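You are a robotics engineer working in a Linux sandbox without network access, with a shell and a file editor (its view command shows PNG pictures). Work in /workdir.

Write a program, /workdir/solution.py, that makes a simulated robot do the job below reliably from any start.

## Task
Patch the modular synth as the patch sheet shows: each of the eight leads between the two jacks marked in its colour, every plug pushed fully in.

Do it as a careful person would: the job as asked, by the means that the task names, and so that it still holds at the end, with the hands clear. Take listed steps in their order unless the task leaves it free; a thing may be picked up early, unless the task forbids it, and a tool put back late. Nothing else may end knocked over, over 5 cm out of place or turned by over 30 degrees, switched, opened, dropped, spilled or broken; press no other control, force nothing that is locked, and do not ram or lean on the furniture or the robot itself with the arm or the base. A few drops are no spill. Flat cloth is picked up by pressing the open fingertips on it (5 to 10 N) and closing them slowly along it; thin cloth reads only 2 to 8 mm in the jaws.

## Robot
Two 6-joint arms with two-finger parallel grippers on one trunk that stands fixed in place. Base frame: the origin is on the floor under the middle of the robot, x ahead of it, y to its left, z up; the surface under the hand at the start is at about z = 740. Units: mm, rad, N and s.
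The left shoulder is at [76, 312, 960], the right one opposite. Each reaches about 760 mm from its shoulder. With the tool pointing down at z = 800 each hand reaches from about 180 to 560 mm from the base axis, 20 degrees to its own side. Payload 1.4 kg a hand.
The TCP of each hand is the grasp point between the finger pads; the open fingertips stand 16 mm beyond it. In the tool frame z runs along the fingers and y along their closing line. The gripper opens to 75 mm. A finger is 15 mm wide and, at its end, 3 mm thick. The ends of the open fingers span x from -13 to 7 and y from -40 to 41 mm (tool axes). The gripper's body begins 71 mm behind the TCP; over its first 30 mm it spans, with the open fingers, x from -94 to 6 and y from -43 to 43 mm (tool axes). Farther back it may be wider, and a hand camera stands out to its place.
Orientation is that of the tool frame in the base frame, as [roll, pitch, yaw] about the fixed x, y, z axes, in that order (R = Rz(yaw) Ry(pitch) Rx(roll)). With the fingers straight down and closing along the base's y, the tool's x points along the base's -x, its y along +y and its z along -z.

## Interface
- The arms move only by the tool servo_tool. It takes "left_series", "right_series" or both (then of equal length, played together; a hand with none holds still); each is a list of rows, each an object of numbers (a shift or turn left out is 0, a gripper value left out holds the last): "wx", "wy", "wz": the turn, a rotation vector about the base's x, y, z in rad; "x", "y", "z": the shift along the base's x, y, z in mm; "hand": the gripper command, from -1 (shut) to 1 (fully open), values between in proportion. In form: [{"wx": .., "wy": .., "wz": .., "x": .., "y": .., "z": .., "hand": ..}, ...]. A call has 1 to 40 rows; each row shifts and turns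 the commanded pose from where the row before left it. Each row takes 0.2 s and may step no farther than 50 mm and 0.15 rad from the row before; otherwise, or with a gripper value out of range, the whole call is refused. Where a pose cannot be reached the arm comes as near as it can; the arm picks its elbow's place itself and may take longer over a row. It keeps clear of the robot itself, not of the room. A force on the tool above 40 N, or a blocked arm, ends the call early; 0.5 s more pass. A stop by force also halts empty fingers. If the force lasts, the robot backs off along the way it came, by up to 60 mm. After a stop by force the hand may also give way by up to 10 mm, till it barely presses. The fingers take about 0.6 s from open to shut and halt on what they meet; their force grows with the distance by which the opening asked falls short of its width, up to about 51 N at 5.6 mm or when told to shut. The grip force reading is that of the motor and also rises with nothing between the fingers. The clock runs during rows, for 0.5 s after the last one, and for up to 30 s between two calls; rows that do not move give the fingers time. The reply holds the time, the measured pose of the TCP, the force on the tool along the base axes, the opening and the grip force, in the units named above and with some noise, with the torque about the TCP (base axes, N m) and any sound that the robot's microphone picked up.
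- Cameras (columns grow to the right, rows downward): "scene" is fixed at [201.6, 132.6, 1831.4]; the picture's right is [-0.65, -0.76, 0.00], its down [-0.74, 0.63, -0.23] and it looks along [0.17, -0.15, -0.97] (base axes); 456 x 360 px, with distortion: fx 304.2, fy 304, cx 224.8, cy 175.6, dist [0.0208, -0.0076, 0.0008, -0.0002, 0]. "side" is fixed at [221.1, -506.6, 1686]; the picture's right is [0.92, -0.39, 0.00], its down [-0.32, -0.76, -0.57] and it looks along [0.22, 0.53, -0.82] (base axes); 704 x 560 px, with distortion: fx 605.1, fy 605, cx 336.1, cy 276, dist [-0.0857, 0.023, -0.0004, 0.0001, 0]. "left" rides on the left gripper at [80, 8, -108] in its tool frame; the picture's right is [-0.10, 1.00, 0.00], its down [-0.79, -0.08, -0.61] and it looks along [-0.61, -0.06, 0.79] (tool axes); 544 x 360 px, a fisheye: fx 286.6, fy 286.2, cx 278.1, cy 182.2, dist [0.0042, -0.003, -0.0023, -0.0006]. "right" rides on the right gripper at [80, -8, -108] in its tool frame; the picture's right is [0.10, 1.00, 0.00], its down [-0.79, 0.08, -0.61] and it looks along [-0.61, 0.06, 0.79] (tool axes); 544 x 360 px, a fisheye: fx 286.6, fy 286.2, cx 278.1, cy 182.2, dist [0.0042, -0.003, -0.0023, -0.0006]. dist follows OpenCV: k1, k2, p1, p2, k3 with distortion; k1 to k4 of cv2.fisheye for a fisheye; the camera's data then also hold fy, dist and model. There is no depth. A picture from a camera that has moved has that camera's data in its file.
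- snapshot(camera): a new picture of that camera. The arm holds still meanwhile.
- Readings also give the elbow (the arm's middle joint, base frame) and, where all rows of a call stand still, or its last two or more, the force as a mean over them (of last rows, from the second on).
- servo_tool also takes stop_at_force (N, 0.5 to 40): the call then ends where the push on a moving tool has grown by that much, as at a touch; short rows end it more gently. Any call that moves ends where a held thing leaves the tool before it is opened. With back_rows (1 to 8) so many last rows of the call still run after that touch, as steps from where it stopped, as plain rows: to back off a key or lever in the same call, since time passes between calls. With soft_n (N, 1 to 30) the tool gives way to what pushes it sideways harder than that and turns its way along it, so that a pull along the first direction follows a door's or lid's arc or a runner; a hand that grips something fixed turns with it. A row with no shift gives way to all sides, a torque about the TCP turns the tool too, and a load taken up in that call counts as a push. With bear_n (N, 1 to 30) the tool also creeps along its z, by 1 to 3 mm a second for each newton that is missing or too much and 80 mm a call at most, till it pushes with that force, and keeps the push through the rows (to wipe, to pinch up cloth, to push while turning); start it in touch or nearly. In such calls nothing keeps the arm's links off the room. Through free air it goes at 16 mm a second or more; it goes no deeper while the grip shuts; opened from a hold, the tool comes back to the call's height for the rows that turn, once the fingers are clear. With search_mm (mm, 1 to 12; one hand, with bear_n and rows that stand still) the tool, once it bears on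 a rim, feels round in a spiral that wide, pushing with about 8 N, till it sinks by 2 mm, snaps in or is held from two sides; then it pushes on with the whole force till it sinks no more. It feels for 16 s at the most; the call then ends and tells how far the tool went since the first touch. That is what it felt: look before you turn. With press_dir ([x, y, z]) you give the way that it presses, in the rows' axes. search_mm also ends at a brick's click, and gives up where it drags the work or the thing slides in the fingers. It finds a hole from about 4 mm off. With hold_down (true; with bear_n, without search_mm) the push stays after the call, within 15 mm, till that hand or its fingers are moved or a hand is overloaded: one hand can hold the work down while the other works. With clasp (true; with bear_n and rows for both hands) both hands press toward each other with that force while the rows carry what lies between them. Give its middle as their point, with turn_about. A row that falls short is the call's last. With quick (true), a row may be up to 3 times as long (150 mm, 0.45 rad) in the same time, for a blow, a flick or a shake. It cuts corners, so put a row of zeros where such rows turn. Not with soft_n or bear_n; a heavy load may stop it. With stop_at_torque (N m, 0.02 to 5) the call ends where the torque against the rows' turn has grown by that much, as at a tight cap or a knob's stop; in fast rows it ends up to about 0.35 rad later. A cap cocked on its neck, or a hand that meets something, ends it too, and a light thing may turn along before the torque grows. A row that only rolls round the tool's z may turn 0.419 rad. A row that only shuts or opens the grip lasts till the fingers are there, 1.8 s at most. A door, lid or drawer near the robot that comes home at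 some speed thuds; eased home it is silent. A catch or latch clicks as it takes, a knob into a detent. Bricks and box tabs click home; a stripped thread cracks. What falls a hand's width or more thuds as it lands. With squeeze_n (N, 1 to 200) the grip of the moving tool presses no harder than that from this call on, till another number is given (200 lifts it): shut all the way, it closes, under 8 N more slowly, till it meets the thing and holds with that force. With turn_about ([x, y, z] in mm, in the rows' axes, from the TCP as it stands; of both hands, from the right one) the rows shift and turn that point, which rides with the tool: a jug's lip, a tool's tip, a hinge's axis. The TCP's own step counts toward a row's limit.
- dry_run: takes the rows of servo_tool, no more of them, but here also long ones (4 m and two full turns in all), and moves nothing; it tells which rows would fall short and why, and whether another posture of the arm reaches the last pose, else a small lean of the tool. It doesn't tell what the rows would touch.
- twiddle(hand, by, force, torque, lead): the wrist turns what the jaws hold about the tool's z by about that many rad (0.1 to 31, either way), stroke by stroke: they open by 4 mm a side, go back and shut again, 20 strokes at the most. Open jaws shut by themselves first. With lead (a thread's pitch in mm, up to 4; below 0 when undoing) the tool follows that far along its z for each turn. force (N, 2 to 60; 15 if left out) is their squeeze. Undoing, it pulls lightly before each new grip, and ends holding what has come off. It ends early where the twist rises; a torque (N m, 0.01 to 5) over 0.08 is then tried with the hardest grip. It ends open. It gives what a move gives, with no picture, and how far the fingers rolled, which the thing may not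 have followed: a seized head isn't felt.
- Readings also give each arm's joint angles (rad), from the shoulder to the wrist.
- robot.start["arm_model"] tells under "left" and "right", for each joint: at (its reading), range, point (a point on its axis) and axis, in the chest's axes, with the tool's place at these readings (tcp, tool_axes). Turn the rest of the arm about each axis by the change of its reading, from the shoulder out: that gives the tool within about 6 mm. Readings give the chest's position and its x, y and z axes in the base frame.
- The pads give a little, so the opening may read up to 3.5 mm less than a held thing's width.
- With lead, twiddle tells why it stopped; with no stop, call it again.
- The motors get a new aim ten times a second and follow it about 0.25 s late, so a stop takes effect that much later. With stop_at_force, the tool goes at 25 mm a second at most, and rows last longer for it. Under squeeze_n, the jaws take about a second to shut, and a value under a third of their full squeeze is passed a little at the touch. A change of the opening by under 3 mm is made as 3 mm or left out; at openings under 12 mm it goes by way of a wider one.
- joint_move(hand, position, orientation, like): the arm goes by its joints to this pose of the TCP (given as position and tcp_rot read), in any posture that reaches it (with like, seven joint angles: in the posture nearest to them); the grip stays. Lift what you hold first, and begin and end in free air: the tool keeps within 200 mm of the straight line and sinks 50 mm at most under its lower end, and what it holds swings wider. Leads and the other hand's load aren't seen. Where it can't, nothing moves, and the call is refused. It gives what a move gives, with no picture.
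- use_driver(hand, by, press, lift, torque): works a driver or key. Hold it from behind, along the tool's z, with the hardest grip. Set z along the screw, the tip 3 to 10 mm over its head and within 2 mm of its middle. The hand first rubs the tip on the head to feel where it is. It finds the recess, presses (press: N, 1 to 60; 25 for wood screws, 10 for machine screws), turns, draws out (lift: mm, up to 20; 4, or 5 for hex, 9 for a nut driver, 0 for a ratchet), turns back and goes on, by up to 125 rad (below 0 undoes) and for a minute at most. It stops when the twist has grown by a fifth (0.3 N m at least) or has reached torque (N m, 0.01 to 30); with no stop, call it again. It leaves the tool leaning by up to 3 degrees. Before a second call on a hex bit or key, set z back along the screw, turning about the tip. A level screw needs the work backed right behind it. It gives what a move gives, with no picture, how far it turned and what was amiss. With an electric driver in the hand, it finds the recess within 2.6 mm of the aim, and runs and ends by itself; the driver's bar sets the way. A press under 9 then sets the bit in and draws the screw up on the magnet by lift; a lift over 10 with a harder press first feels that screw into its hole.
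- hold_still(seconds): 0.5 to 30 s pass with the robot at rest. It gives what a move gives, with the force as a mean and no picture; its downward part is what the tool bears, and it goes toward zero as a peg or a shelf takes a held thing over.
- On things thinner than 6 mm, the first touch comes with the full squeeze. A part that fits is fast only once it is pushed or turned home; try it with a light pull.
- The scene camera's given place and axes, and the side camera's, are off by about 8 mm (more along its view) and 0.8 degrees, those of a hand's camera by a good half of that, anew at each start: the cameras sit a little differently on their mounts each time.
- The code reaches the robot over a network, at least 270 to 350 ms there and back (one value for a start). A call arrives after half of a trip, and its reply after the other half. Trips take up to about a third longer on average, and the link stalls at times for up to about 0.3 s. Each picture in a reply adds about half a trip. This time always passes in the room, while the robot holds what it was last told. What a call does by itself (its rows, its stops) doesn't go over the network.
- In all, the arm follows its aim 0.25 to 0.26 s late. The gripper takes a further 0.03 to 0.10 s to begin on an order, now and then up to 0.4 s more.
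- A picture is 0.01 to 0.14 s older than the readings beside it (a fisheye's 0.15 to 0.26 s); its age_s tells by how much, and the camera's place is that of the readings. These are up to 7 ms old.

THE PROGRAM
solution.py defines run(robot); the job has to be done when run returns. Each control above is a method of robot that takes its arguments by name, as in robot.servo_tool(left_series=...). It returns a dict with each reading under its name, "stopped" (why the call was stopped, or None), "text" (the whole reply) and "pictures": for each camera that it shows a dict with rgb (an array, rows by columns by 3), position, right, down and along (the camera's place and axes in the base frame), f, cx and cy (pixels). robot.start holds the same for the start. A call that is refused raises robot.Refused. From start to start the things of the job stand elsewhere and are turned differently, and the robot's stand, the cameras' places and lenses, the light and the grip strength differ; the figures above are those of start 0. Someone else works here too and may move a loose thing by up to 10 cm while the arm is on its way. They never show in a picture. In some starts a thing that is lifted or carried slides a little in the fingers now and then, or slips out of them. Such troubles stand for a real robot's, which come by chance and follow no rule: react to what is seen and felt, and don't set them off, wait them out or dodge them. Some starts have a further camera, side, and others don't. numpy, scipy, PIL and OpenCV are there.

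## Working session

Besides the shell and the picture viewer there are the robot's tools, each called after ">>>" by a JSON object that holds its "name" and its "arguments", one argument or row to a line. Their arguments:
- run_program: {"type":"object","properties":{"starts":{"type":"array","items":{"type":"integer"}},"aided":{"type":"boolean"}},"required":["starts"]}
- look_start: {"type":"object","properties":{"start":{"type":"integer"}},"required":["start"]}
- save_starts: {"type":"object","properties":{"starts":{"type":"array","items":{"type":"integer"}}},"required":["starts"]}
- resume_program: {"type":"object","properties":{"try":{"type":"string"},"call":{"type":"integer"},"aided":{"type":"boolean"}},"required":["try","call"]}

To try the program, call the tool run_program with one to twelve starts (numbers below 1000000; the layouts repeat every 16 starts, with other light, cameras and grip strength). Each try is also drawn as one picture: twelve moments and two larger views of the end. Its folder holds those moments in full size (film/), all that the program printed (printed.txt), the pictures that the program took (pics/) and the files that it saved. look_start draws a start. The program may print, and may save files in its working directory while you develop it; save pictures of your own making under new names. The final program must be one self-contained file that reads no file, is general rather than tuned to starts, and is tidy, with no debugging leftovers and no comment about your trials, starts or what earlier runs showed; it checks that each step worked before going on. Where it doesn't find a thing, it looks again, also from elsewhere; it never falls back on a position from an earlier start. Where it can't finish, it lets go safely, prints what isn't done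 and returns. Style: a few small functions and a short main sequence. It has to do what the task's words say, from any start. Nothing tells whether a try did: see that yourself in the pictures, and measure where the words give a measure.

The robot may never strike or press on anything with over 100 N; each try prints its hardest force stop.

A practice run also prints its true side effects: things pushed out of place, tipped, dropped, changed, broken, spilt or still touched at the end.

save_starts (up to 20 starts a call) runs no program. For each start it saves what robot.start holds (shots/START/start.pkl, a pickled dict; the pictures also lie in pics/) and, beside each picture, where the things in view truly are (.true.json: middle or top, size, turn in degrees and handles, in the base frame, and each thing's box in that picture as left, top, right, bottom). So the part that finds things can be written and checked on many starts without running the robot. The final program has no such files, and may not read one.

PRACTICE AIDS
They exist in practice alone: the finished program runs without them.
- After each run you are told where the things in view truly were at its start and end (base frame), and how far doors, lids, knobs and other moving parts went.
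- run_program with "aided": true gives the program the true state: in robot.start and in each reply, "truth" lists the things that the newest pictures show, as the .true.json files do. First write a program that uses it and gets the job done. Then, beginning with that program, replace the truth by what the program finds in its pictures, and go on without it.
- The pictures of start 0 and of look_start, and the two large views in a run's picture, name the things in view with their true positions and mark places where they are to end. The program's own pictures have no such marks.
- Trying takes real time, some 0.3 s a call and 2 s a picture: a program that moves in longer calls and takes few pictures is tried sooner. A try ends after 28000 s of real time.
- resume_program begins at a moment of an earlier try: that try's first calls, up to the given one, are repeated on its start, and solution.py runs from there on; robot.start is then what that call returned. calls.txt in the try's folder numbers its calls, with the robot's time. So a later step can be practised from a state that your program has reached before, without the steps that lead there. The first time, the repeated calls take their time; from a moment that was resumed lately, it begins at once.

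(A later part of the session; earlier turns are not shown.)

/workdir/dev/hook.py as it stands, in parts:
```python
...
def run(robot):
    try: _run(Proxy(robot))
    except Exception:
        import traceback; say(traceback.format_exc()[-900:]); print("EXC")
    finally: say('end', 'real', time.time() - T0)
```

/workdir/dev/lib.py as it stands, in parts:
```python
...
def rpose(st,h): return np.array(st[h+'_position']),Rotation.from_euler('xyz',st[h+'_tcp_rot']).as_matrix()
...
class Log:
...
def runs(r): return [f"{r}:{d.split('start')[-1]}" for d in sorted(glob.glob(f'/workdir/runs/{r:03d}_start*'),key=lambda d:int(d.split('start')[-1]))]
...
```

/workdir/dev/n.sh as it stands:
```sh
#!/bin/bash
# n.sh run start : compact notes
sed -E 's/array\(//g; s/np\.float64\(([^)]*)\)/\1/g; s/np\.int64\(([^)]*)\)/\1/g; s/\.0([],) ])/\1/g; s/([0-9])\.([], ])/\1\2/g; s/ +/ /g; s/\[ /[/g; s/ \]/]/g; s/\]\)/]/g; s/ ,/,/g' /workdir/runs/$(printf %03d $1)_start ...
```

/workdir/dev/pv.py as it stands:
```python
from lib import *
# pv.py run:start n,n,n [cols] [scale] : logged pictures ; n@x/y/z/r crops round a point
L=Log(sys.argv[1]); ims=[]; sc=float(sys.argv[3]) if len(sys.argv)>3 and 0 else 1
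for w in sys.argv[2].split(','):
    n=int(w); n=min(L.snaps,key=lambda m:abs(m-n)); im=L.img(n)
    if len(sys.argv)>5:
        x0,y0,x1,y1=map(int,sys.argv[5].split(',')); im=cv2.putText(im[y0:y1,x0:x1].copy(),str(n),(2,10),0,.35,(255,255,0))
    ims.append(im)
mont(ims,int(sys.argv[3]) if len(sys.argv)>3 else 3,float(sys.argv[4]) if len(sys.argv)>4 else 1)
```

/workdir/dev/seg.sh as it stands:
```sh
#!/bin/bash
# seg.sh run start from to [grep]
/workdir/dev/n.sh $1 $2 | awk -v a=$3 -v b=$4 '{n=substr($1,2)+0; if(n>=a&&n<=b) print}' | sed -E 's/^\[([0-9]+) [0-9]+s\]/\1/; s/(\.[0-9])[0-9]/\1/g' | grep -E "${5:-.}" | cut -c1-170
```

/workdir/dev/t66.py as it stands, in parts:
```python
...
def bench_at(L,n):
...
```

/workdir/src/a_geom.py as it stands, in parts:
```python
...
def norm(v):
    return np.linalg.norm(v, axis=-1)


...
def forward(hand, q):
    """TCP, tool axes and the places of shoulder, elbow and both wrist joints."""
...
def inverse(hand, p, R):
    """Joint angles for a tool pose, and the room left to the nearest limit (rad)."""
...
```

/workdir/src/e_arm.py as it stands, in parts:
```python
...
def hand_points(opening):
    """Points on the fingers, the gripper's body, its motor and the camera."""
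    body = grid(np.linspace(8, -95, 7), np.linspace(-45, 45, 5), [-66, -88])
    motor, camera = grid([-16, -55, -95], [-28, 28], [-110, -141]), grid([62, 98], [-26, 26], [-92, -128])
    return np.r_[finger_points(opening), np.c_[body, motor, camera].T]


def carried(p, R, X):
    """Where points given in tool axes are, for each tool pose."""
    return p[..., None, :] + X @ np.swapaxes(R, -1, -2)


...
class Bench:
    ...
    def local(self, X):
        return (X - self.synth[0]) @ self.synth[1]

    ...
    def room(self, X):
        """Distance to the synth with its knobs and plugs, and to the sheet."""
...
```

```bash
cd /workdir && cat > dev/t68.py <<'E'
import re,subprocess,sys,glob
# one line per take: grasp, measuring rounds, pecks
def lines(r,s): return subprocess.run(['/workdir/dev/n.sh',str(r),str(s)],capture_output=True,text=True).stdout.splitlines()
r=int(sys.argv[1]); least=int(sys.argv[2]) if len(sys.argv)>2 else 0
for d in sorted(glob.glob(f'/workdir/runs/{r:03d}_start*'),key=lambda d:int(d.split('start')[-1])):
    s=d.split('start')[-1]
    if len(sys.argv)>3 and s not in sys.argv[3].split(','): continue
    cur=None; filled={}; last=''
    for l in lines(r,s):
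        m=re.match(r'\[(\d+) \d+s\] (\w+) ?(.*)',l)
        if not m: continue
        n,k,t=int(m[1]),m[2],m[3]
        if k=='found':
            m=re.match(r'\w+ \[\(\[.*?\], (\S+), (\S+),',t); fo=f'{m[1]}/{m[2]}' if m else ''
        if k=='take':
            m=re.match(r'(\w+) (\w)\w+ \((\d), (\d+)\)',t); c=m[1]; cur=[n,f"{s}:{n} {c[:3]} {m[2]} {'FB'[int(m[3])]}{m[4]}{'*' if c in filled else ''} {fo}"]
        elif cur is None: continue
        elif k=='opening':
            m=re.match(r'(\S+) tip .* slant (\S+) cost.*short (\S+) \S+(?: twist (\S+))?',t); cur[1]+=f" o{m[1]} s{float(m[2]):.0f}"+(f" t{float(m[4]):.0f}" if m[4] and abs(float(m[4]))>8 else '')
        elif k=='held':
            m=re.match(r'(\S+) (\S+) (\S+) \[.*?(\d+)\] \[.*?(\d+)\]',t); cur[1]+=f" |h{float(m[1]):.0f},{float(m[3]):.2f}"+(f" own{m[4]}" if int(m[4])<100 else '')+(f" side{m[5]}" if int(m[5])<100 else '')
        elif k=='side':
            m=re.match(r'(\S+) (\S+) (\S+) tilt (\S+)',t); cur[1]+=f" d{float(m[1]):.1f} a{float(m[2]):.0f} c{float(m[3]):.2f}"
        elif k=='push' and last=='hover': cur[1]+=' P'
        elif k=='upright': cur[1]+=' U'
        elif k in('DONE','SETBACK') and 'nudge' not in t:
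            if k=='DONE': filled[c]=1
            if n-cur[0]>=least or k!='DONE': print(cur[1],n-cur[0],'ok' if k=='DONE' else t.split('] ')[-1][-18:])
            cur=None
        last=k
E
python dev/t68.py 25 76
```

```text
1:103 red r B2* -120/27 o8.5 s58 t31 |h-1,0.48 d-1.2 a12 c0.47 27 jack as it is held
1:210 yel r B4 68/0 o8.5 s54 |h0,0.58 d-8.8 a3 c0.22 P P P |h1,0.57 d8.2 a4 c0.36 P U 134 a move was stopped
1:468 yel l B4 -61/0 o8.5 s54 |h-2,0.47 d2.8 a3 c0.47 P U 108 ok
1:587 yel l F2* 29/26 o1.4 s34 t27 11 he plug was missed
1:613 yel l F2* -99/37 7 a move was stopped
1:628 yel l F2* -118/15 o9.5 s54 t35 |h-9,0.18 d-6.2 a2 c0.09 |h-9,0.36 d-7.5 a8 c0.09 |h-4,0.30 d-10.0 a-4 c0.07 59 hole was not found
1:848 ora l B5* -170/32 o8.5 s58 t29 |h-4,0.44 d4.0 a0 c0.54 P U 90 ok
1:1006 gre l F3* 175/43 o8.5 s61 |h-0,0.37 d2.0 a-2 c0.44 P U 99 ok
1:1107 blu l B8 -110/0 o0 s55 t36 13 he plug was missed
1:1127 blu l B8 -104/0 o8.5 s54 t20 |h2,0.25 d-2.2 a3 c0.71 P P U 76 ok
1:1235 blu r F5* -124/11 o8.2 s60 |h-1,0.53 d1.5 a0 c0.53 P U 91 ok
1:1402 pur r B9* 146/26 o8.5 s58 t-31 |h-3,0.55 d2.8 a9 c0.60 27 jack as it is held
1:1444 pur r B9* -93/10 o8.5 s52 |h-2,0.47 d-7.5 a10 c0.42 P P P |h1,0.47 d-0.2 a3 c0.26 P P 136 hole was not found
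1:1596 pur r B9* -87/12 o0 s51 12 he plug was missed
1:1615 pur r B9* -97/0 o8.5 s54 |h-2,0.18 d4.0 a4 c0.16 |h-2,0.16 d5.0 a6 c0.30 P P 85 tay in the fingers
1:1710 pur r B9* -58/0 6 is no longer there
1:1725 pur r B9* -35/0 o0 s54 12 he plug was missed
5:111 red l B2* -176/42 o8.6 s61 |h-3,0.59 d1.0 a-3 c0.70 P P P U 121 ok
5:235 yel r F2 114/0 o8.2 s54 |h-1,0.52 d2.0 a0 c0.66 P P U 82 ok
5:322 yel l B4* -174/30 o8.6 s60 t29 |h-3,0.59 d1.8 a0 c0.55 P U 96 ok
5:522 ora l F0* -126/18 o8.4 s50 t33 |h-4,0.64 d-2.0 a9 c0.50 P P P |h0,0.66 d-0.8 a0 c0.12 |h0,0.65 d-1.8 a8 c0.46 P P P P P 186 hole was not found
5:723 ora l F0* 109/0 o8.6 s55 t-21 |h-0,0.48 d-5.8 a9 c0.58 P P P |h1,0.56 d-0.2 a2 c0.38 P P P P P 183 hole was not found
5:1138 blu l F5 -64/0 o8.6 s55 |h-0,0.59 d-0.8 a0 c0.43 P P U 83 ok
5:1372 pur r F7* -134/48 o8.2 s49 |h0,0.38 d-5.8 a21 c0.38 28 jack as it is held
5:1414 pur r F7* -86/16 o8.2 s56 |h-3,0.57 d3.8 a4 c0.40 P P P |h-0,0.55 d-1.5 a9 c0.32 91 jack as it is held
5:1524 pur r F7* -78/23 o7 s48 11 he plug was missed
5:1542 pur r F7* -77/22 o7.8 s48 |h1,0.46 d-3.8 a20 c0.44 27 jack as it is held
5:1588 pur r F7* -74/13 o8.4 s52 |h-2,0.48 d-5.2 a3 c0.37 P P P |h-0,0.47 d-1.5 a6 c0.40 P P P P 159 hole was not found
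7:134 red l B2* 116/0 o8.6 s54 t-13 |h-1,0.53 d0.5 a2 c0.68 P U 76 ok
7:350 ora r F0 79/0 o8.6 s54 |h-1,0.47 d0.2 a2 c0.61 P P U 109 ok
7:464 ora l B5* 171/37 o8.4 s56 |h-2,0.43 d2.2 a-2 c0.59 P U 97 ok
7:723 blu l B8 -95/0 o8.4 s59 |h2,0.37 d-7.8 a0 c0.25 P P P |h0,0.38 d9.2 a-3 c0.18 P U 124 ok
7:1263 pin r B11* -162/45 o8.6 s60 t26 |h4,0.39 d1.5 a4 c0.50 34  is not to be seen
7:1312 pin r B11* -100/0 o8.4 s54 |h5,0.38 d-1.5 a3 c0.51 P |h0,0.35 d-1.2 a0 c0.36 P 77 hole was not found
7:1406 pin r B11* -95/6 o8.4 s52 |h-0,0.40 d-4.5 a9 c0.68 30  is not to be seen
10:134 red l B2* -126/30 o8.6 s57 |h-2,0.51 d0.2 a0 c0.54 P P P |h-0,0.51 d-0.2 a0 c0.43 P P P U 161 ok
10:573 ora l B5* 166/52 o8.5 s57 |h-1,0.58 d6.5 a-2 c0.67 P U 97 ok
10:829 blu l B8 -99/0 o0 s54 12 he plug was missed
10:848 blu l B8 -101/0 o8.6 s54 |h-1,0.44 d3.2 a-3 c0.53 P U 83 ok
10:1069 pur r B9* 130/31 o0 s61 t-27 11 he plug was missed
10:1089 pur l B9* 113/27 o8.3 s58 t-30 |h-7,0.47 d2.8 a8 c0.48 P 50  is not to be seen
10:1220 bla r F8 93/0 o8.6 s59 t-24 |h2,0.85 own0 |h2,0.74 d1.2 a-3 c0.56 P U 79 ok
10:1311 bla l B10* 123/29 o8.6 s59 t-30 |h-1,0.64 d4.8 a3 c0.44 P P |h-0,0.59 side81 d0.0 a3 c0.35 P U 143 ok
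10:1530 pin r B11* 152/43 o8.3 s61 t-26 |h3,0.44 d-10.0 a-3 c0.58 P |h1,0.49 d-0.5 a6 c0.47 P P P U 131 ok
```

```bash
cd /workdir && dev/seg.sh 25 5 536 640 'plan|held|side|hover|push' | cut -c1-150 | head -60; python dev/pv.py 25:5 538,546,549,548,556,566 3 1
```

```text
538 plan (0, 0) left az -17.7 lean 50.0 cost 0.3
551 held -4 0.1 0.6 [212, 209, 206] [162, 164, 161, 162] 240.4
551 side -2 9 0.5 tilt 9 [([530, 29, 803], 0), ([493, 163, 834], 12)]
551 plan (0, 0) left az -17.7 lean 57.0 cost 2.2
553 hover [-0.5 1.5 3.6]
555 hover [-0.8 0.5 2.3]
557 hover [-1.5 -0.5 3.0]
559 hover [1.3 -0.4 2.1]
562 push 156 [-0.6 -0.7 1.3] cmd [0 0 -4.5] felt [1.8 -0.9 4.7] [([494, 161, 817], 5)]
564 push 150 [-0.9 -0.6 1.3] cmd [0 0 -9] felt [-5.1 1.3 13.2] [([494, 161, 817], 6)]
570 hover [-3.3 -0.6 1.3]
572 hover [-0.8 -0.0 2.4]
575 push 152 [2.1 -0.1 1.3] cmd [0 0 -4.5] felt [-3.9 2.1 11.6] [([498, 161, 817], 8)]
581 hover [1.6 2.4 3.1]
583 hover [-0.4 -0.5 1.9]
586 push 146 [-3.6 -0.1 1.3] cmd [0 0 -4.5] felt [1.7 -0.6 4.6] [([492, 162, 817], 8)]
588 push 149 [-2.8 -0.1 1.1] cmd [0 0 -9] felt [-0.6 -0.1 9.4] [([492, 162, 817], 8)]
593 plan (0, 0) left az -17.7 lean 57.0 cost 2.2
606 held 0.2 0.1 0.6 [210, 199, 200] [180, 179, 181, 183] 250.6
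606 side -0.7 0 0.1 tilt 2 [([530, 29, 803], 0), ([492, 163, 832], 8)]
607 plan (0, 0) left az -17.7 lean 57.0 cost 2.2
620 held 0.2 0.1 0.6 [213, 206, 196] [142, 143, 142, 144] 251.2
620 side -1.7 7.5 0.4 tilt 9.5 [([530, 29, 803], 0), ([492, 161, 831], 8)]
620 plan (0, 0) left az -17.7 lean 60.5 cost 5.0
622 hover [1.2 4.6 4.4]
624 hover [-2.8 3.2 2.0]
626 hover [-0.3 -1.7 2.2]
628 hover [-0.4 -2.6 2.4]
631 push 0 [-0.9 -1.2 -2.5] cmd [0 0 -4.5] felt [-4.1 0 8.9] [([495, 158, 815], 4)]
633 push 0 [-2.7 -1.1 -4.4] cmd [0 0 -9] felt [0.8 0.2 9.2] [([495, 158, 815], 4)]
639 hover [-1.0 1.2 5.1]
```

View /workdir/v/b.png

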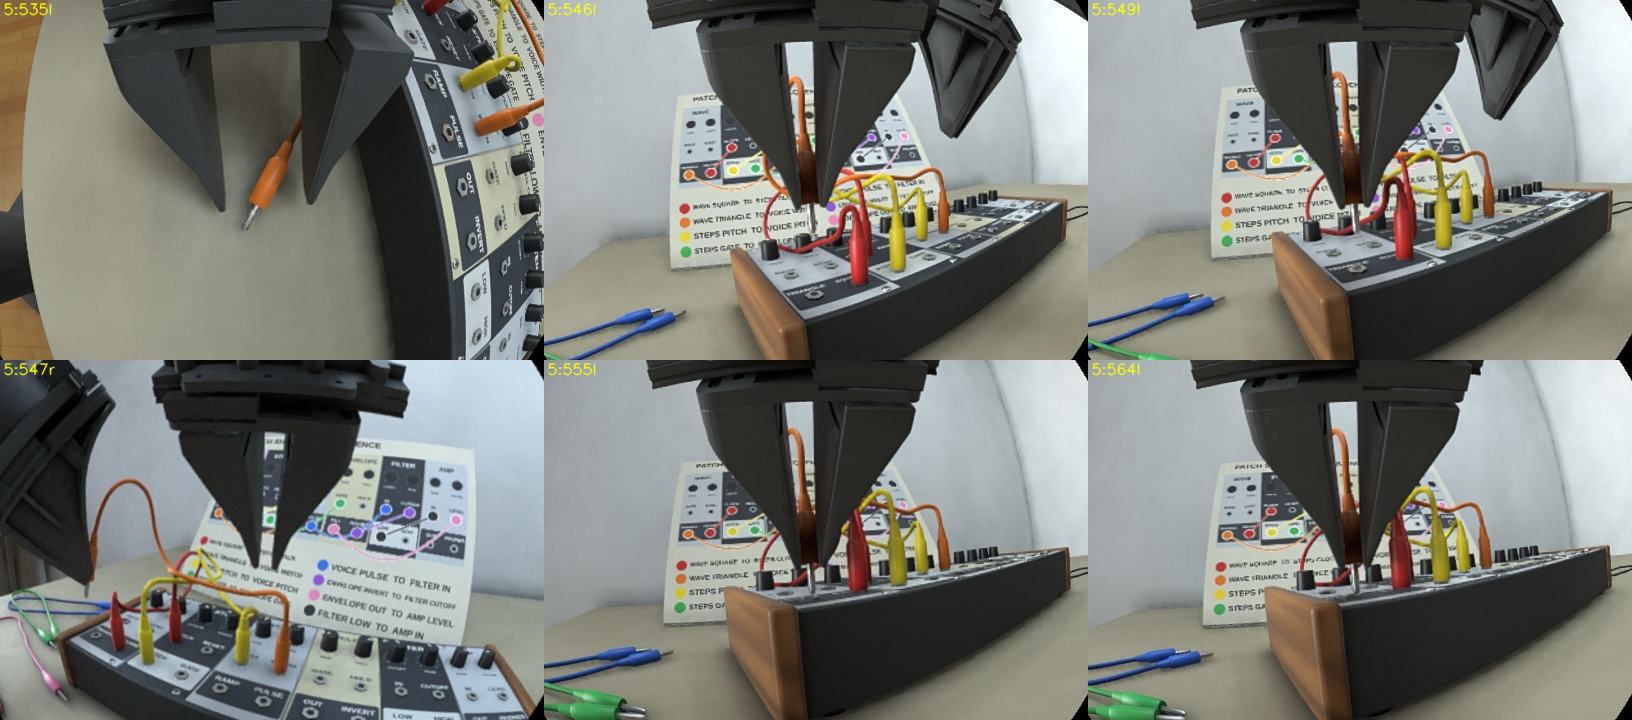

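```bash
cd /workdir && cat > dev/t69.py <<'E'
from lib import *
# when did seated plugs (the synth) move?
for r in runs(int(sys.argv[1])):
    L=Log(r); last={}; out=[]; pn=0
    for n in L.snaps:
        T=[(t['name'],np.array(t['centre'])) for t in L.calls[n]['r'].get('truth') or [] if 'plug' in t['name'] and 802<=t['centre'][2]<=805 and t.get('tilt',0)<4]
        mv=[]
        for name,c in T:
            k=[q for q in last if q[0]==name and norm(last[q][0]-c)<25]
            if k:
                d=c-last[k[0]][0]
                if norm(d[:2])>2.2: mv.append((last[k[0]][1],d[:2]))
                if norm(d[:2])>2.2: last[k[0]]=(c,n)
                else: last[k[0]]=(last[k[0]][0],n)
            else: last[(name,n)]=(c,n)
        if mv: out.append(f"{max(m[0] for m in mv)}-{n}:{np.mean([m[1] for m in mv],0).round().astype(int).tolist()}")
    print(r,' '.join(out))
E
cd dev; python t69.py 25; python t69.py 24 | cut -c1-400
```

```text
25:1 642-648:[4, 0] 1551-1557:[-4, 0]
25:5 900-919:[-21, -3]
25:7 
25:10 1139-1148:[10, 10] 1369-1377:[-3, 2]
24:1 604-624:[-2, 12] 604-797:[-2, 12] 839-860:[4, -5] 873-881:[-21, 6] 918-930:[0, 8] 953-959:[1, 7] 1770-1772:[2, -1] 1800-1802:[2, -1] 1815-1821:[-1, 2] 2520-2522:[2, 1] 2594-2601:[2, -4]
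24:4 1736-1739:[0, -18] 1782-1785:[5, -4] 1763-1811:[-14, -4] 1808-1814:[10, -2] 1830-1833:[6, -5] 1808-1836:[9, -23] 1857-1859:[-4, -14] 1854-1864:[-1, 10] 1854-1870:[-2, -6] 1905-1907:[-10, -5] 1905-1909:[1, -2] 1736-1912:[7, 16] 1928-1931:[-8, 1] 1937-1940:[-5, 7] 1928-1957:[8, 1] 1957-1960:[1, -7] 1976-1979:[12, -4] 1979-1982:[-7, 10] 1957-2003:[7, 11]
24:7 
24:10 
```

```bash
cd /workdir && cat > dev/t70.py <<'E'
from t66 import *
# poses and forces of calls a..b
L=Log(sys.argv[1]); a,b_=int(sys.argv[2]),int(sys.argv[3]); b=bench_at(L,a)
for n in range(a,b_+1):
    c=L.calls[n]
    if c['name']!='servo_tool': continue
    h='left' if 'left_series' in c['kw'] else 'right'; r=c['r']; st=L.looks[max(m for m in L.looks if m<=n)]['state']
    q=inverse(h,*rpose(r,h))[0]+st['arms'][h]['offset']; p,R,_=forward(h,q)
    X=carried(p,R,hand_points(r[h+'_opening'])); g=b.room(X)
    print(n,h[0],len(c['kw'][h+'_series']),'loc',b.local(p).round(),'az',round(np.degrees(np.arctan2(R[1,0],R[0,0]))),'z',R[:,2].round(1),'F',np.round(r[h+'_force']),'o',r[h+'_opening'],'gap',g.min().round(),hand_points(10)[g.argmin()].round(),(r.get('stopped') or '')[:60])
E
cd dev; ./seg.sh 25 5 898 920 | cut -c1-130; python t70.py 25:5 900 917; ./seg.sh 25 10 1125 1150 | cut -c1-130;  python t70.py 25:10 1136 1146
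```

```text
898 push 135 [-7.4 2.2 -3.9] cmd [1.5 0.0 -13.5] felt [3.2 -0.7 10.4] [([494, 164, 812], 10)]
900 push 130 [-9.7 6.5 -4.0] cmd [2.4 -0.1 -18] felt [-1.6 0.3 18] [([494, 163, 811], 9)]
906 SETBACK next_step ['orange'] the hole was not found
907 lay [396.0 125.5 744.5] 76.8 0 4.8
910 down 11.7 0.6 [-0.4 0.5 0.9] -0.0
911 down 7.3 0.4 [0.8 -0.3 0.4] -0.0
912 down 5.2 0.0 [0.6 -2.6 3.4] -0.0
913 down 4.4 0.1 [0.6 -4.9 5.8] -0.0
914 down 3.7 0.0 [-1.7 0.5 5.3] 0.0
919 check synth 206 [-15.5 -1.5 3.2]
919 calibrate [0.0 0.0 0] 0 [0.3 -0.3 0.2 0.7 2 1.7 1.1 0.1 -0.7 0.4 1.9 -2] [31, 21]
901 l 5 loc [-58. 158.  34.] az 164 z [ 0.8 -0.2 -0.5] F [-22.   6.  16.] o 8.4 gap 18.0 [-2. -8. 16.] 
902 l 2 loc [-58. 157.  35.] az 164 z [ 0.8 -0.2 -0.5] F [-16.   6.  12.] o 8.4 gap 17.0 [-2. -8. 16.] 
903 l 1 loc [-58. 157.  35.] az 164 z [ 0.8 -0.2 -0.5] F [-13.   4.   8.] o 8.4 gap 17.0 [-2. -8. 16.] 
904 l 3 loc [-60. 157.  37.] az 165 z [ 0.8 -0.2 -0.5] F [  4.  -2. -11.] o 8.4 gap 18.0 [-2. -8. 16.] 
905 l 3 loc [-78. 153.  45.] az 166 z [ 0.8 -0.3 -0.6] F [  5.  -6. -16.] o 8.6 gap 24.0 [-4. -7. 16.] 
906 l 3 loc [-63. 155.  88.] az 165 z [ 0.8 -0.2 -0.5] F [ 0.  0. -1.] o 8.6 gap 45.0 [ 7. -8. 16.] 
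907 l 6 loc [-57. 157. 123.] az 165 z [ 0.8 -0.2 -0.5] F [ 0.  0. -2.] o 8.6 gap 108.0 [ 7. -8. 16.] 
908 l 20 loc [-144.  115.   26.] az 79 z [ 0.1  0.4 -0.9] F [-1.  2.  1.] o 8.6 gap 68.0 [ 7.  8. 16.] 
909 l 6 loc [-141.  112.  -10.] az 78 z [ 0.1  0.4 -0.9] F [0. 0. 0.] o 8.6 gap 59.0 [-61.  45. -66.] 
910 l 1 loc [-141.  113.  -13.] az 78 z [ 0.1  0.4 -0.9] F [-0.  0.  1.] o 8.6 gap 57.0 [-44.  45. -66.] 
911 l 1 loc [-141.  112.  -18.] az 78 z [ 0.1  0.4 -0.9] F [ 1. -0.  0.] o 8.6 gap 57.0 [-44.  45. -66.] 
912 l 1 loc [-141.  114.  -20.] az 78 z [ 0.1  0.4 -0.9] F [ 1. -3.  3.] o 8.6 gap 55.0 [-26.  45. -66.] 
913 l 1 loc [-141.  115.  -21.] az 78 z [ 0.1  0.4 -0.9] F [ 1. -5.  6.] o 8.6 gap 55.0 [-26.  45. -66.] 
914 l 1 loc [-141.  115.  -21.] az 78 z [ 0.1  0.4 -0.9] F [-2.  0.  5.] o 8.6 gap 54.0 [-26.  45. -66.] 
915 l 1 loc [-147.  117.  -21.] az 78 z [ 0.1  0.4 -0.9] F [-3. -4.  8.] o 30.2 gap 52.0 [  7.  25. -37.] 
916 l 3 loc [-143.  100.   -3.] az 78 z [ 0.1  0.4 -0.9] F [-0.  1. -1.] o 30.6 gap 55.0 [  7.  14. -11.] 
917 l 6 loc [-147.  102.   94.] az 78 z [ 0.1  0.4 -0.9] F [ 1. -1. -0.] o 30.6 gap 100.0 [-4.  7. 16.] 
1125 hover [-1.1 -0.6 2.3]
1128 push 84 [0.6 0.4 -0.8] cmd [0 0 -4.5] felt [0.8 0.6 4.5] []
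1130 push 0 [-1.1 -0.6 -5.6] cmd [0 0 -9] felt [1.3 -1 7.7] []
1132 push 0 [-1.8 0.7 -9.1] cmd [0 0 -13.5] felt [1.9 -2.5 11.8] []
1139 SETBACK next_step ['purple'] the panel is not to be seen
1140 lay [397.8 73.6 744.5] 74.2 -0 7.7
1141 STOP stopped in row 18 (left hand): the arm was blocked (hand on something outside); the commanded pose is now the measured o
1141 SETBACK lay_down ['purple'] a move was stopped
1148 check synth 206 [-17.2 19.7 1.7]
1148 calibrate [-0.0 0.0 0] 0.0 [-0.3 -0.5 0.3 -0.9 -1 1.3 0 -0.5 0.5 -0.6 1.6 1.8] [37, 40]
1136 l 2 loc [-23. -93.  23.] az 165 z [ 0.8 -0.2 -0.5] F [ 1. -1. -4.] o 8.3 gap 8.0 [ 7.  8. 16.] 
1137 l 3 loc [-25. -94.  25.] az 165 z [ 0.8 -0.2 -0.5] F [ 4. -4. -9.] o 8.3 gap 10.0 [ 7.  8. 16.] 
1140 l 6 loc [-23. -94.  62.] az 165 z [ 0.8 -0.2 -0.5] F [ 3. -3. -2.] o 8.3 gap 22.0 [ 7.  8. 16.] 
1141 l 20 loc [-59. -33.  42.] az 80 z [ 0.5 -0.2 -0.9] F [-1.  1.  1.] o 8.3 gap -2.0 [-4.  7. 16.] stopped in row 18 (left hand): the arm was blocked (hand on 
1142 l 15 loc [-195.   23.    4.] az 131 z [ 0.4 -0.5 -0.7] F [-0. -1.  1.] o 8.3 gap 114.0 [-16.   9.   4.] 
1143 l 1 loc [-194.   23.    3.] az 131 z [ 0.4 -0.5 -0.7] F [ 0. -1.  0.] o 30.2 gap 105.0 [-16.   9.   4.] 
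1144 l 3 loc [-205.   36.   25.] az 131 z [ 0.4 -0.5 -0.7] F [ 0. -2. -1.] o 30.2 gap 118.0 [-4.  7. 16.] 
1145 l 3 loc [-205.   36.   80.] az 131 z [ 0.4 -0.5 -0.7] F [ 0.  0. -2.] o 30.2 gap 136.0 [-2.  8. 16.] 
1146 l 20 loc [-277.  476.  178.] az 179 z [ 0. -0. -1.] F [-1. -1. -1.] o 30.2 gap 370.0 [-95. -22. -50.] 
```

```bash
cd /workdir; ls; wc -l src/*.py; cat src/a_geom.py src/b_view.py
```

```text
dev
pics
runs
shots
solution.py
src
src_ctx4
src_ctx5
src_ctx6
src_ctx7
start0
v
  121 src/a_geom.py
  101 src/b_view.py
  163 src/c_panel.py
  157 src/d_plugs.py
  300 src/e_arm.py
  203 src/f_survey.py
  277 src/g_take.py
  211 src/h_plug_in.py
   90 src/y_main.py
 1623 total
from collections import namedtuple

import cv2
import numpy as np
from scipy.ndimage import median_filter
from scipy.optimize import least_squares
from scipy.spatial.transform import Rotation

SIDE = {'left': 1.0, 'right': -1.0}
OTHER = {'left': 'right', 'right': 'left'}
UP = np.array([0.0, 0.0, 1.0])
TABLE = 740.0
PANEL = 792.5
RNG = np.random.default_rng(0)


# ---------------------------------------------------------------- geometry

def norm(v):
    return np.linalg.norm(v, axis=-1)


def unit(v):
    v = np.asarray(v, float)
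    return v / np.maximum(norm(v), 1e-12)[..., None]


def turn(w):
    return Rotation.from_rotvec(w).as_matrix()


def rotvec(R):
    return Rotation.from_matrix(R).as_rotvec()


def about(axis, angle):
    angle = np.asarray(angle, float)
    R = np.zeros(angle.shape + (3, 3))
    i, j = (axis + 1) % 3, (axis + 2) % 3
    R[..., axis, axis] = 1
    R[..., i, i] = R[..., j, j] = np.cos(angle)
    R[..., j, i] = np.sin(angle)
    R[..., i, j] = -np.sin(angle)
    return R


def heading(angle):
    return np.stack([np.cos(angle), np.sin(angle), 0 * np.asarray(angle)], -1)


def grid(*axes):
    return [a.ravel() for a in np.meshgrid(*axes, indexing='ij')]


def maximise(score, spread, rounds=7, count=300):
    """Cross-entropy search around zero; score takes one candidate in each row."""
    spread = np.asarray(spread, float)
    mean, cov = np.zeros(len(spread)), np.diag(spread ** 2)
    best = mean
    for i in range(rounds):
        x = np.vstack([best, RNG.multivariate_normal(mean, cov, count * (3 if i == 0 else 1))])
        value = score(x)
        top = np.argsort(-value)[:count // 10]
        best, mean = x[top[0]], x[top].mean(0)
        cov = 1.2 * np.cov(x[top].T) + np.diag(spread ** 2) * 1e-4
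    return best, value[top[0]]


# ---------------------------------------------------------------- arm model

DOWN = np.diag([-1.0, 1.0, -1.0])
WRIST_TO_TCP = np.array([44.0, 0.0, 166.3])
Q_LOW = np.array([-2.583, -1.535, 0.035, -1.535, 0.035, -2.059])
Q_HIGH = np.array([3.019, 2.059, 3.054, 1.535, 3.106, 2.059])


def leaning(azimuth, lean, roll=0.0):
    """Tool axes for fingers that lean toward an azimuth, the camera underneath."""
    return about(2, azimuth) @ about(0, roll) @ about(1, -np.asarray(lean)) @ DOWN


def forward(hand, q):
    """TCP, tool axes and the places of shoulder, elbow and both wrist joints."""
    s = SIDE[hand]
    R1 = about(2, -s * q[..., 0])
    R2 = R1 @ about(1, q[..., 1])
    R3 = R2 @ about(1, q[..., 2] - np.pi / 2)
    R4 = R3 @ about(1, q[..., 3] - np.pi / 2)
    R = R4 @ about(0, s * (q[..., 4] - np.pi / 2)) @ about(2, s * q[..., 5]) @ DOWN
    shoulder = np.array([60, 300 * s, 960.1]) + R1 @ [20, 0, 0]
    elbow = shoulder + R2 @ [0, 0, 264]
    pitch = elbow + R3 @ [245, 0, 60]
    wrist = pitch + R4 @ [0, 0, -74]
    return wrist + R @ WRIST_TO_TCP, R, np.stack([shoulder, elbow, pitch, wrist], -2)


def inverse(hand, p, R):
    """Joint angles for a tool pose, and the room left to the nearest limit (rad)."""
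    s = SIDE[hand]
    w = p - R @ WRIST_TO_TCP - [60, 300 * s, 960.1]
    azimuth = np.arctan2(w[..., 1], w[..., 0])
    M = about(2, -azimuth) @ R @ DOWN
    pitch = np.arctan2(M[..., 0, 2], M[..., 2, 2])
    yaw = -np.arcsin(np.clip(M[..., 1, 2], -1, 1))
    roll = np.arctan2(M[..., 1, 0], M[..., 1, 1])
    r = np.hypot(w[..., 0], w[..., 1]) - 20 + 74 * np.sin(pitch)
    z = w[..., 2] + 74 * np.cos(pitch)
    span, forearm = np.hypot(r, z), np.hypot(245, 60)
    upper = np.arctan2(r, z) - np.arccos(np.clip((span ** 2 + 264 ** 2 - forearm ** 2) / (528 * span), -1, 1))
    lower = np.arctan2(60, 245) - np.arctan2(z - 264 * np.cos(upper), r - 264 * np.sin(upper))
    q = np.stack([-s * azimuth, upper, lower - upper + np.pi / 2, pitch - lower + np.pi / 2,
                  s * yaw + np.pi / 2, s * roll], -1)
    return q, np.minimum(np.minimum(q - Q_LOW, Q_HIGH - q).min(-1), (264 + forearm - span) / 100)


def jacobian(hand, q, point):
    """Motion (mm, rad) of a point that rides on the tool, for each joint."""
    p, R, _ = forward(hand, q)
    ps, Rs, _ = forward(hand, q + 1e-5 * np.eye(6))
    return np.c_[ps + Rs @ (R.T @ (point - p)) - point, rotvec(Rs @ R.T)].T / 1e-5


# ---------------------------------------------------------------- pictures

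def sample(image, uv):
    """Bilinear values at pixel positions of any shape; zero outside the image."""
    flat = np.asarray(uv, np.float32).reshape(-1, 2)
    padded = np.zeros((-(-len(flat) // 512) * 512, 2), np.float32)
    padded[:len(flat)] = flat
    values = cv2.remap(image, padded.reshape(-1, 512, 2), None, cv2.INTER_LINEAR)
    return values.reshape((-1,) + image.shape[2:])[:len(flat)].reshape(uv.shape[:-1] + image.shape[2:])


class View:
    """A fisheye picture with the camera's place t and axes R."""

    def __init__(self, picture, t, R):
        self.picture, self.rgb = picture, picture['rgb'].astype(np.float32)
        self.focal = np.array([picture['f'], picture['fy']])
        self.centre = np.array([picture['cx'], picture['cy']])
        self.dist = np.r_[picture['dist'][::-1], 1.0]
        self.grey = np.log(self.rgb.mean(2) + 20)
        self.clear = np.ones(self.grey.shape, np.float32)
        self.t, self.R, self.met = t, R, 0

    def pixel(self, X):
        r = np.hypot(X[..., 0], X[..., 1]) + 1e-9
        angle = np.arctan2(r, X[..., 2])
        return self.centre + self.focal * X[..., :2] * (angle * np.polyval(self.dist, angle ** 2) / r)[..., None]

    def project(self, X):
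        return self.pixel((X - self.t) @ self.R)

    def ray(self, uv):
        xy = (np.asarray(uv, float) - self.centre) / self.focal
        r = norm(xy) + 1e-9
        angle = r
        for _ in range(6):
            angle = r / np.polyval(self.dist, angle ** 2)
        return np.concatenate([xy * (np.sin(angle) / r)[..., None], np.cos(angle)[..., None]], -1) @ self.R.T

    def at_height(self, uv, z):
        ray = self.ray(uv)
        return self.t + ray * ((z - self.t[2]) / ray[..., 2])[..., None]


def fit_regions(view, X, tone, pivot, shift, lean):
    """Camera pose in which the points X best show their light (1) or dark (-1) tone."""
    image = np.dstack([cv2.GaussianBlur(view.grey, (0, 0), 1.2), view.clear])
    spread = np.array([lean] * 3 + [shift] * 3)

    def poses(x):
        D = turn(x[..., :3])
        return pivot + D @ (view.t - pivot) + x[..., 3:], D @ view.R

    def score(x):
        t, R = poses(x)
        values = sample(image, view.pixel((X - t[:, None]) @ R))
        return correlation(values[..., 0], tone, values[..., 1] > 0.99) - 0.004 * ((x / spread) ** 2).sum(1)

    best, value = maximise(score, spread)
    view.t, view.R = poses(best)
    return value


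def correlation(values, tone, seen):
    count = np.maximum(seen.sum(-1, keepdims=True), 1)
    a = (values - (values * seen).sum(-1, keepdims=True) / count) * seen
    b = (tone - (tone * seen).sum(-1, keepdims=True) / count) * seen
    return (a * b).sum(-1) / np.sqrt((a * a).sum(-1) * (b * b).sum(-1) + 1e-6) * np.minimum(count[..., 0] / 90, 1)


def fit_edges(view, X, along, lighter, shift=20.0, lean=0.1, reaches=(6, 4, 3, 2, 2)):
    """Refines the camera pose on known edges; gives the numbers of edge points met and in sight."""
    smooth = cv2.GaussianBlur(view.rgb.mean(2), (0, 0), 0.7)
    slope = np.dstack([cv2.Sobel(smooth, -1, 1, 0), cv2.Sobel(smooth, -1, 0, 1)]) / 8
    t0, R0 = view.t, view.R
    prior = np.diag([1 / lean ** 2] * 3 + [1 / shift ** 2] * 3)
    for reach in reaches:
        uv = view.project(X)
        normal = unit((view.project(X + along) - uv)[:, ::-1] * [1, -1])
        normal *= np.sign(((view.project(X + lighter) - uv) * normal).sum(1))[:, None]
        steps = np.arange(-reach - 1, reach + 1.1, 0.5)
        rise = (sample(slope, uv[:, None] + steps[:, None] * normal[:, None]) * normal[:, None]).sum(2)
        peak = rise[:, 1:-1].argmax(1) + 1
        a, b, c = (rise[np.arange(len(X)), peak + k] for k in (-1, 0, 1))
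        goal = uv + normal * (steps[peak] + 0.25 * (a - c) / np.minimum(a - 2 * b + c, -1e-6))[:, None]
        seen = sample(view.clear, uv) > 0.99
        found = seen & (b > 0.04 * (sample(smooth, goal) + 20)) & (b >= a) & (b >= c)
        for _ in range(4):
            Y = (X - view.t) @ view.R
            uv = view.pixel(Y)
            miss = ((goal - uv) * normal).sum(1)
            D = np.stack([((view.pixel(Y + 0.01 * e) - uv) * normal).sum(1) * 100 for e in np.eye(3)], 1)
            J = np.c_[np.cross(D, Y), -D @ view.R.T]
            weight = 4 * found / (1 + (4 * miss / reach) ** 2) ** 2
            view.information = J.T @ (J * weight[:, None]) + prior
            step = np.linalg.solve(view.information,
                                   J.T @ (weight * miss) + prior @ np.r_[rotvec(view.R.T @ R0), t0 - view.t])
            view.t, view.R = view.t + step[3:], view.R @ turn(step[:3])
    return (found & (np.abs(miss) < 0.8)).sum(), seen.sum()
```

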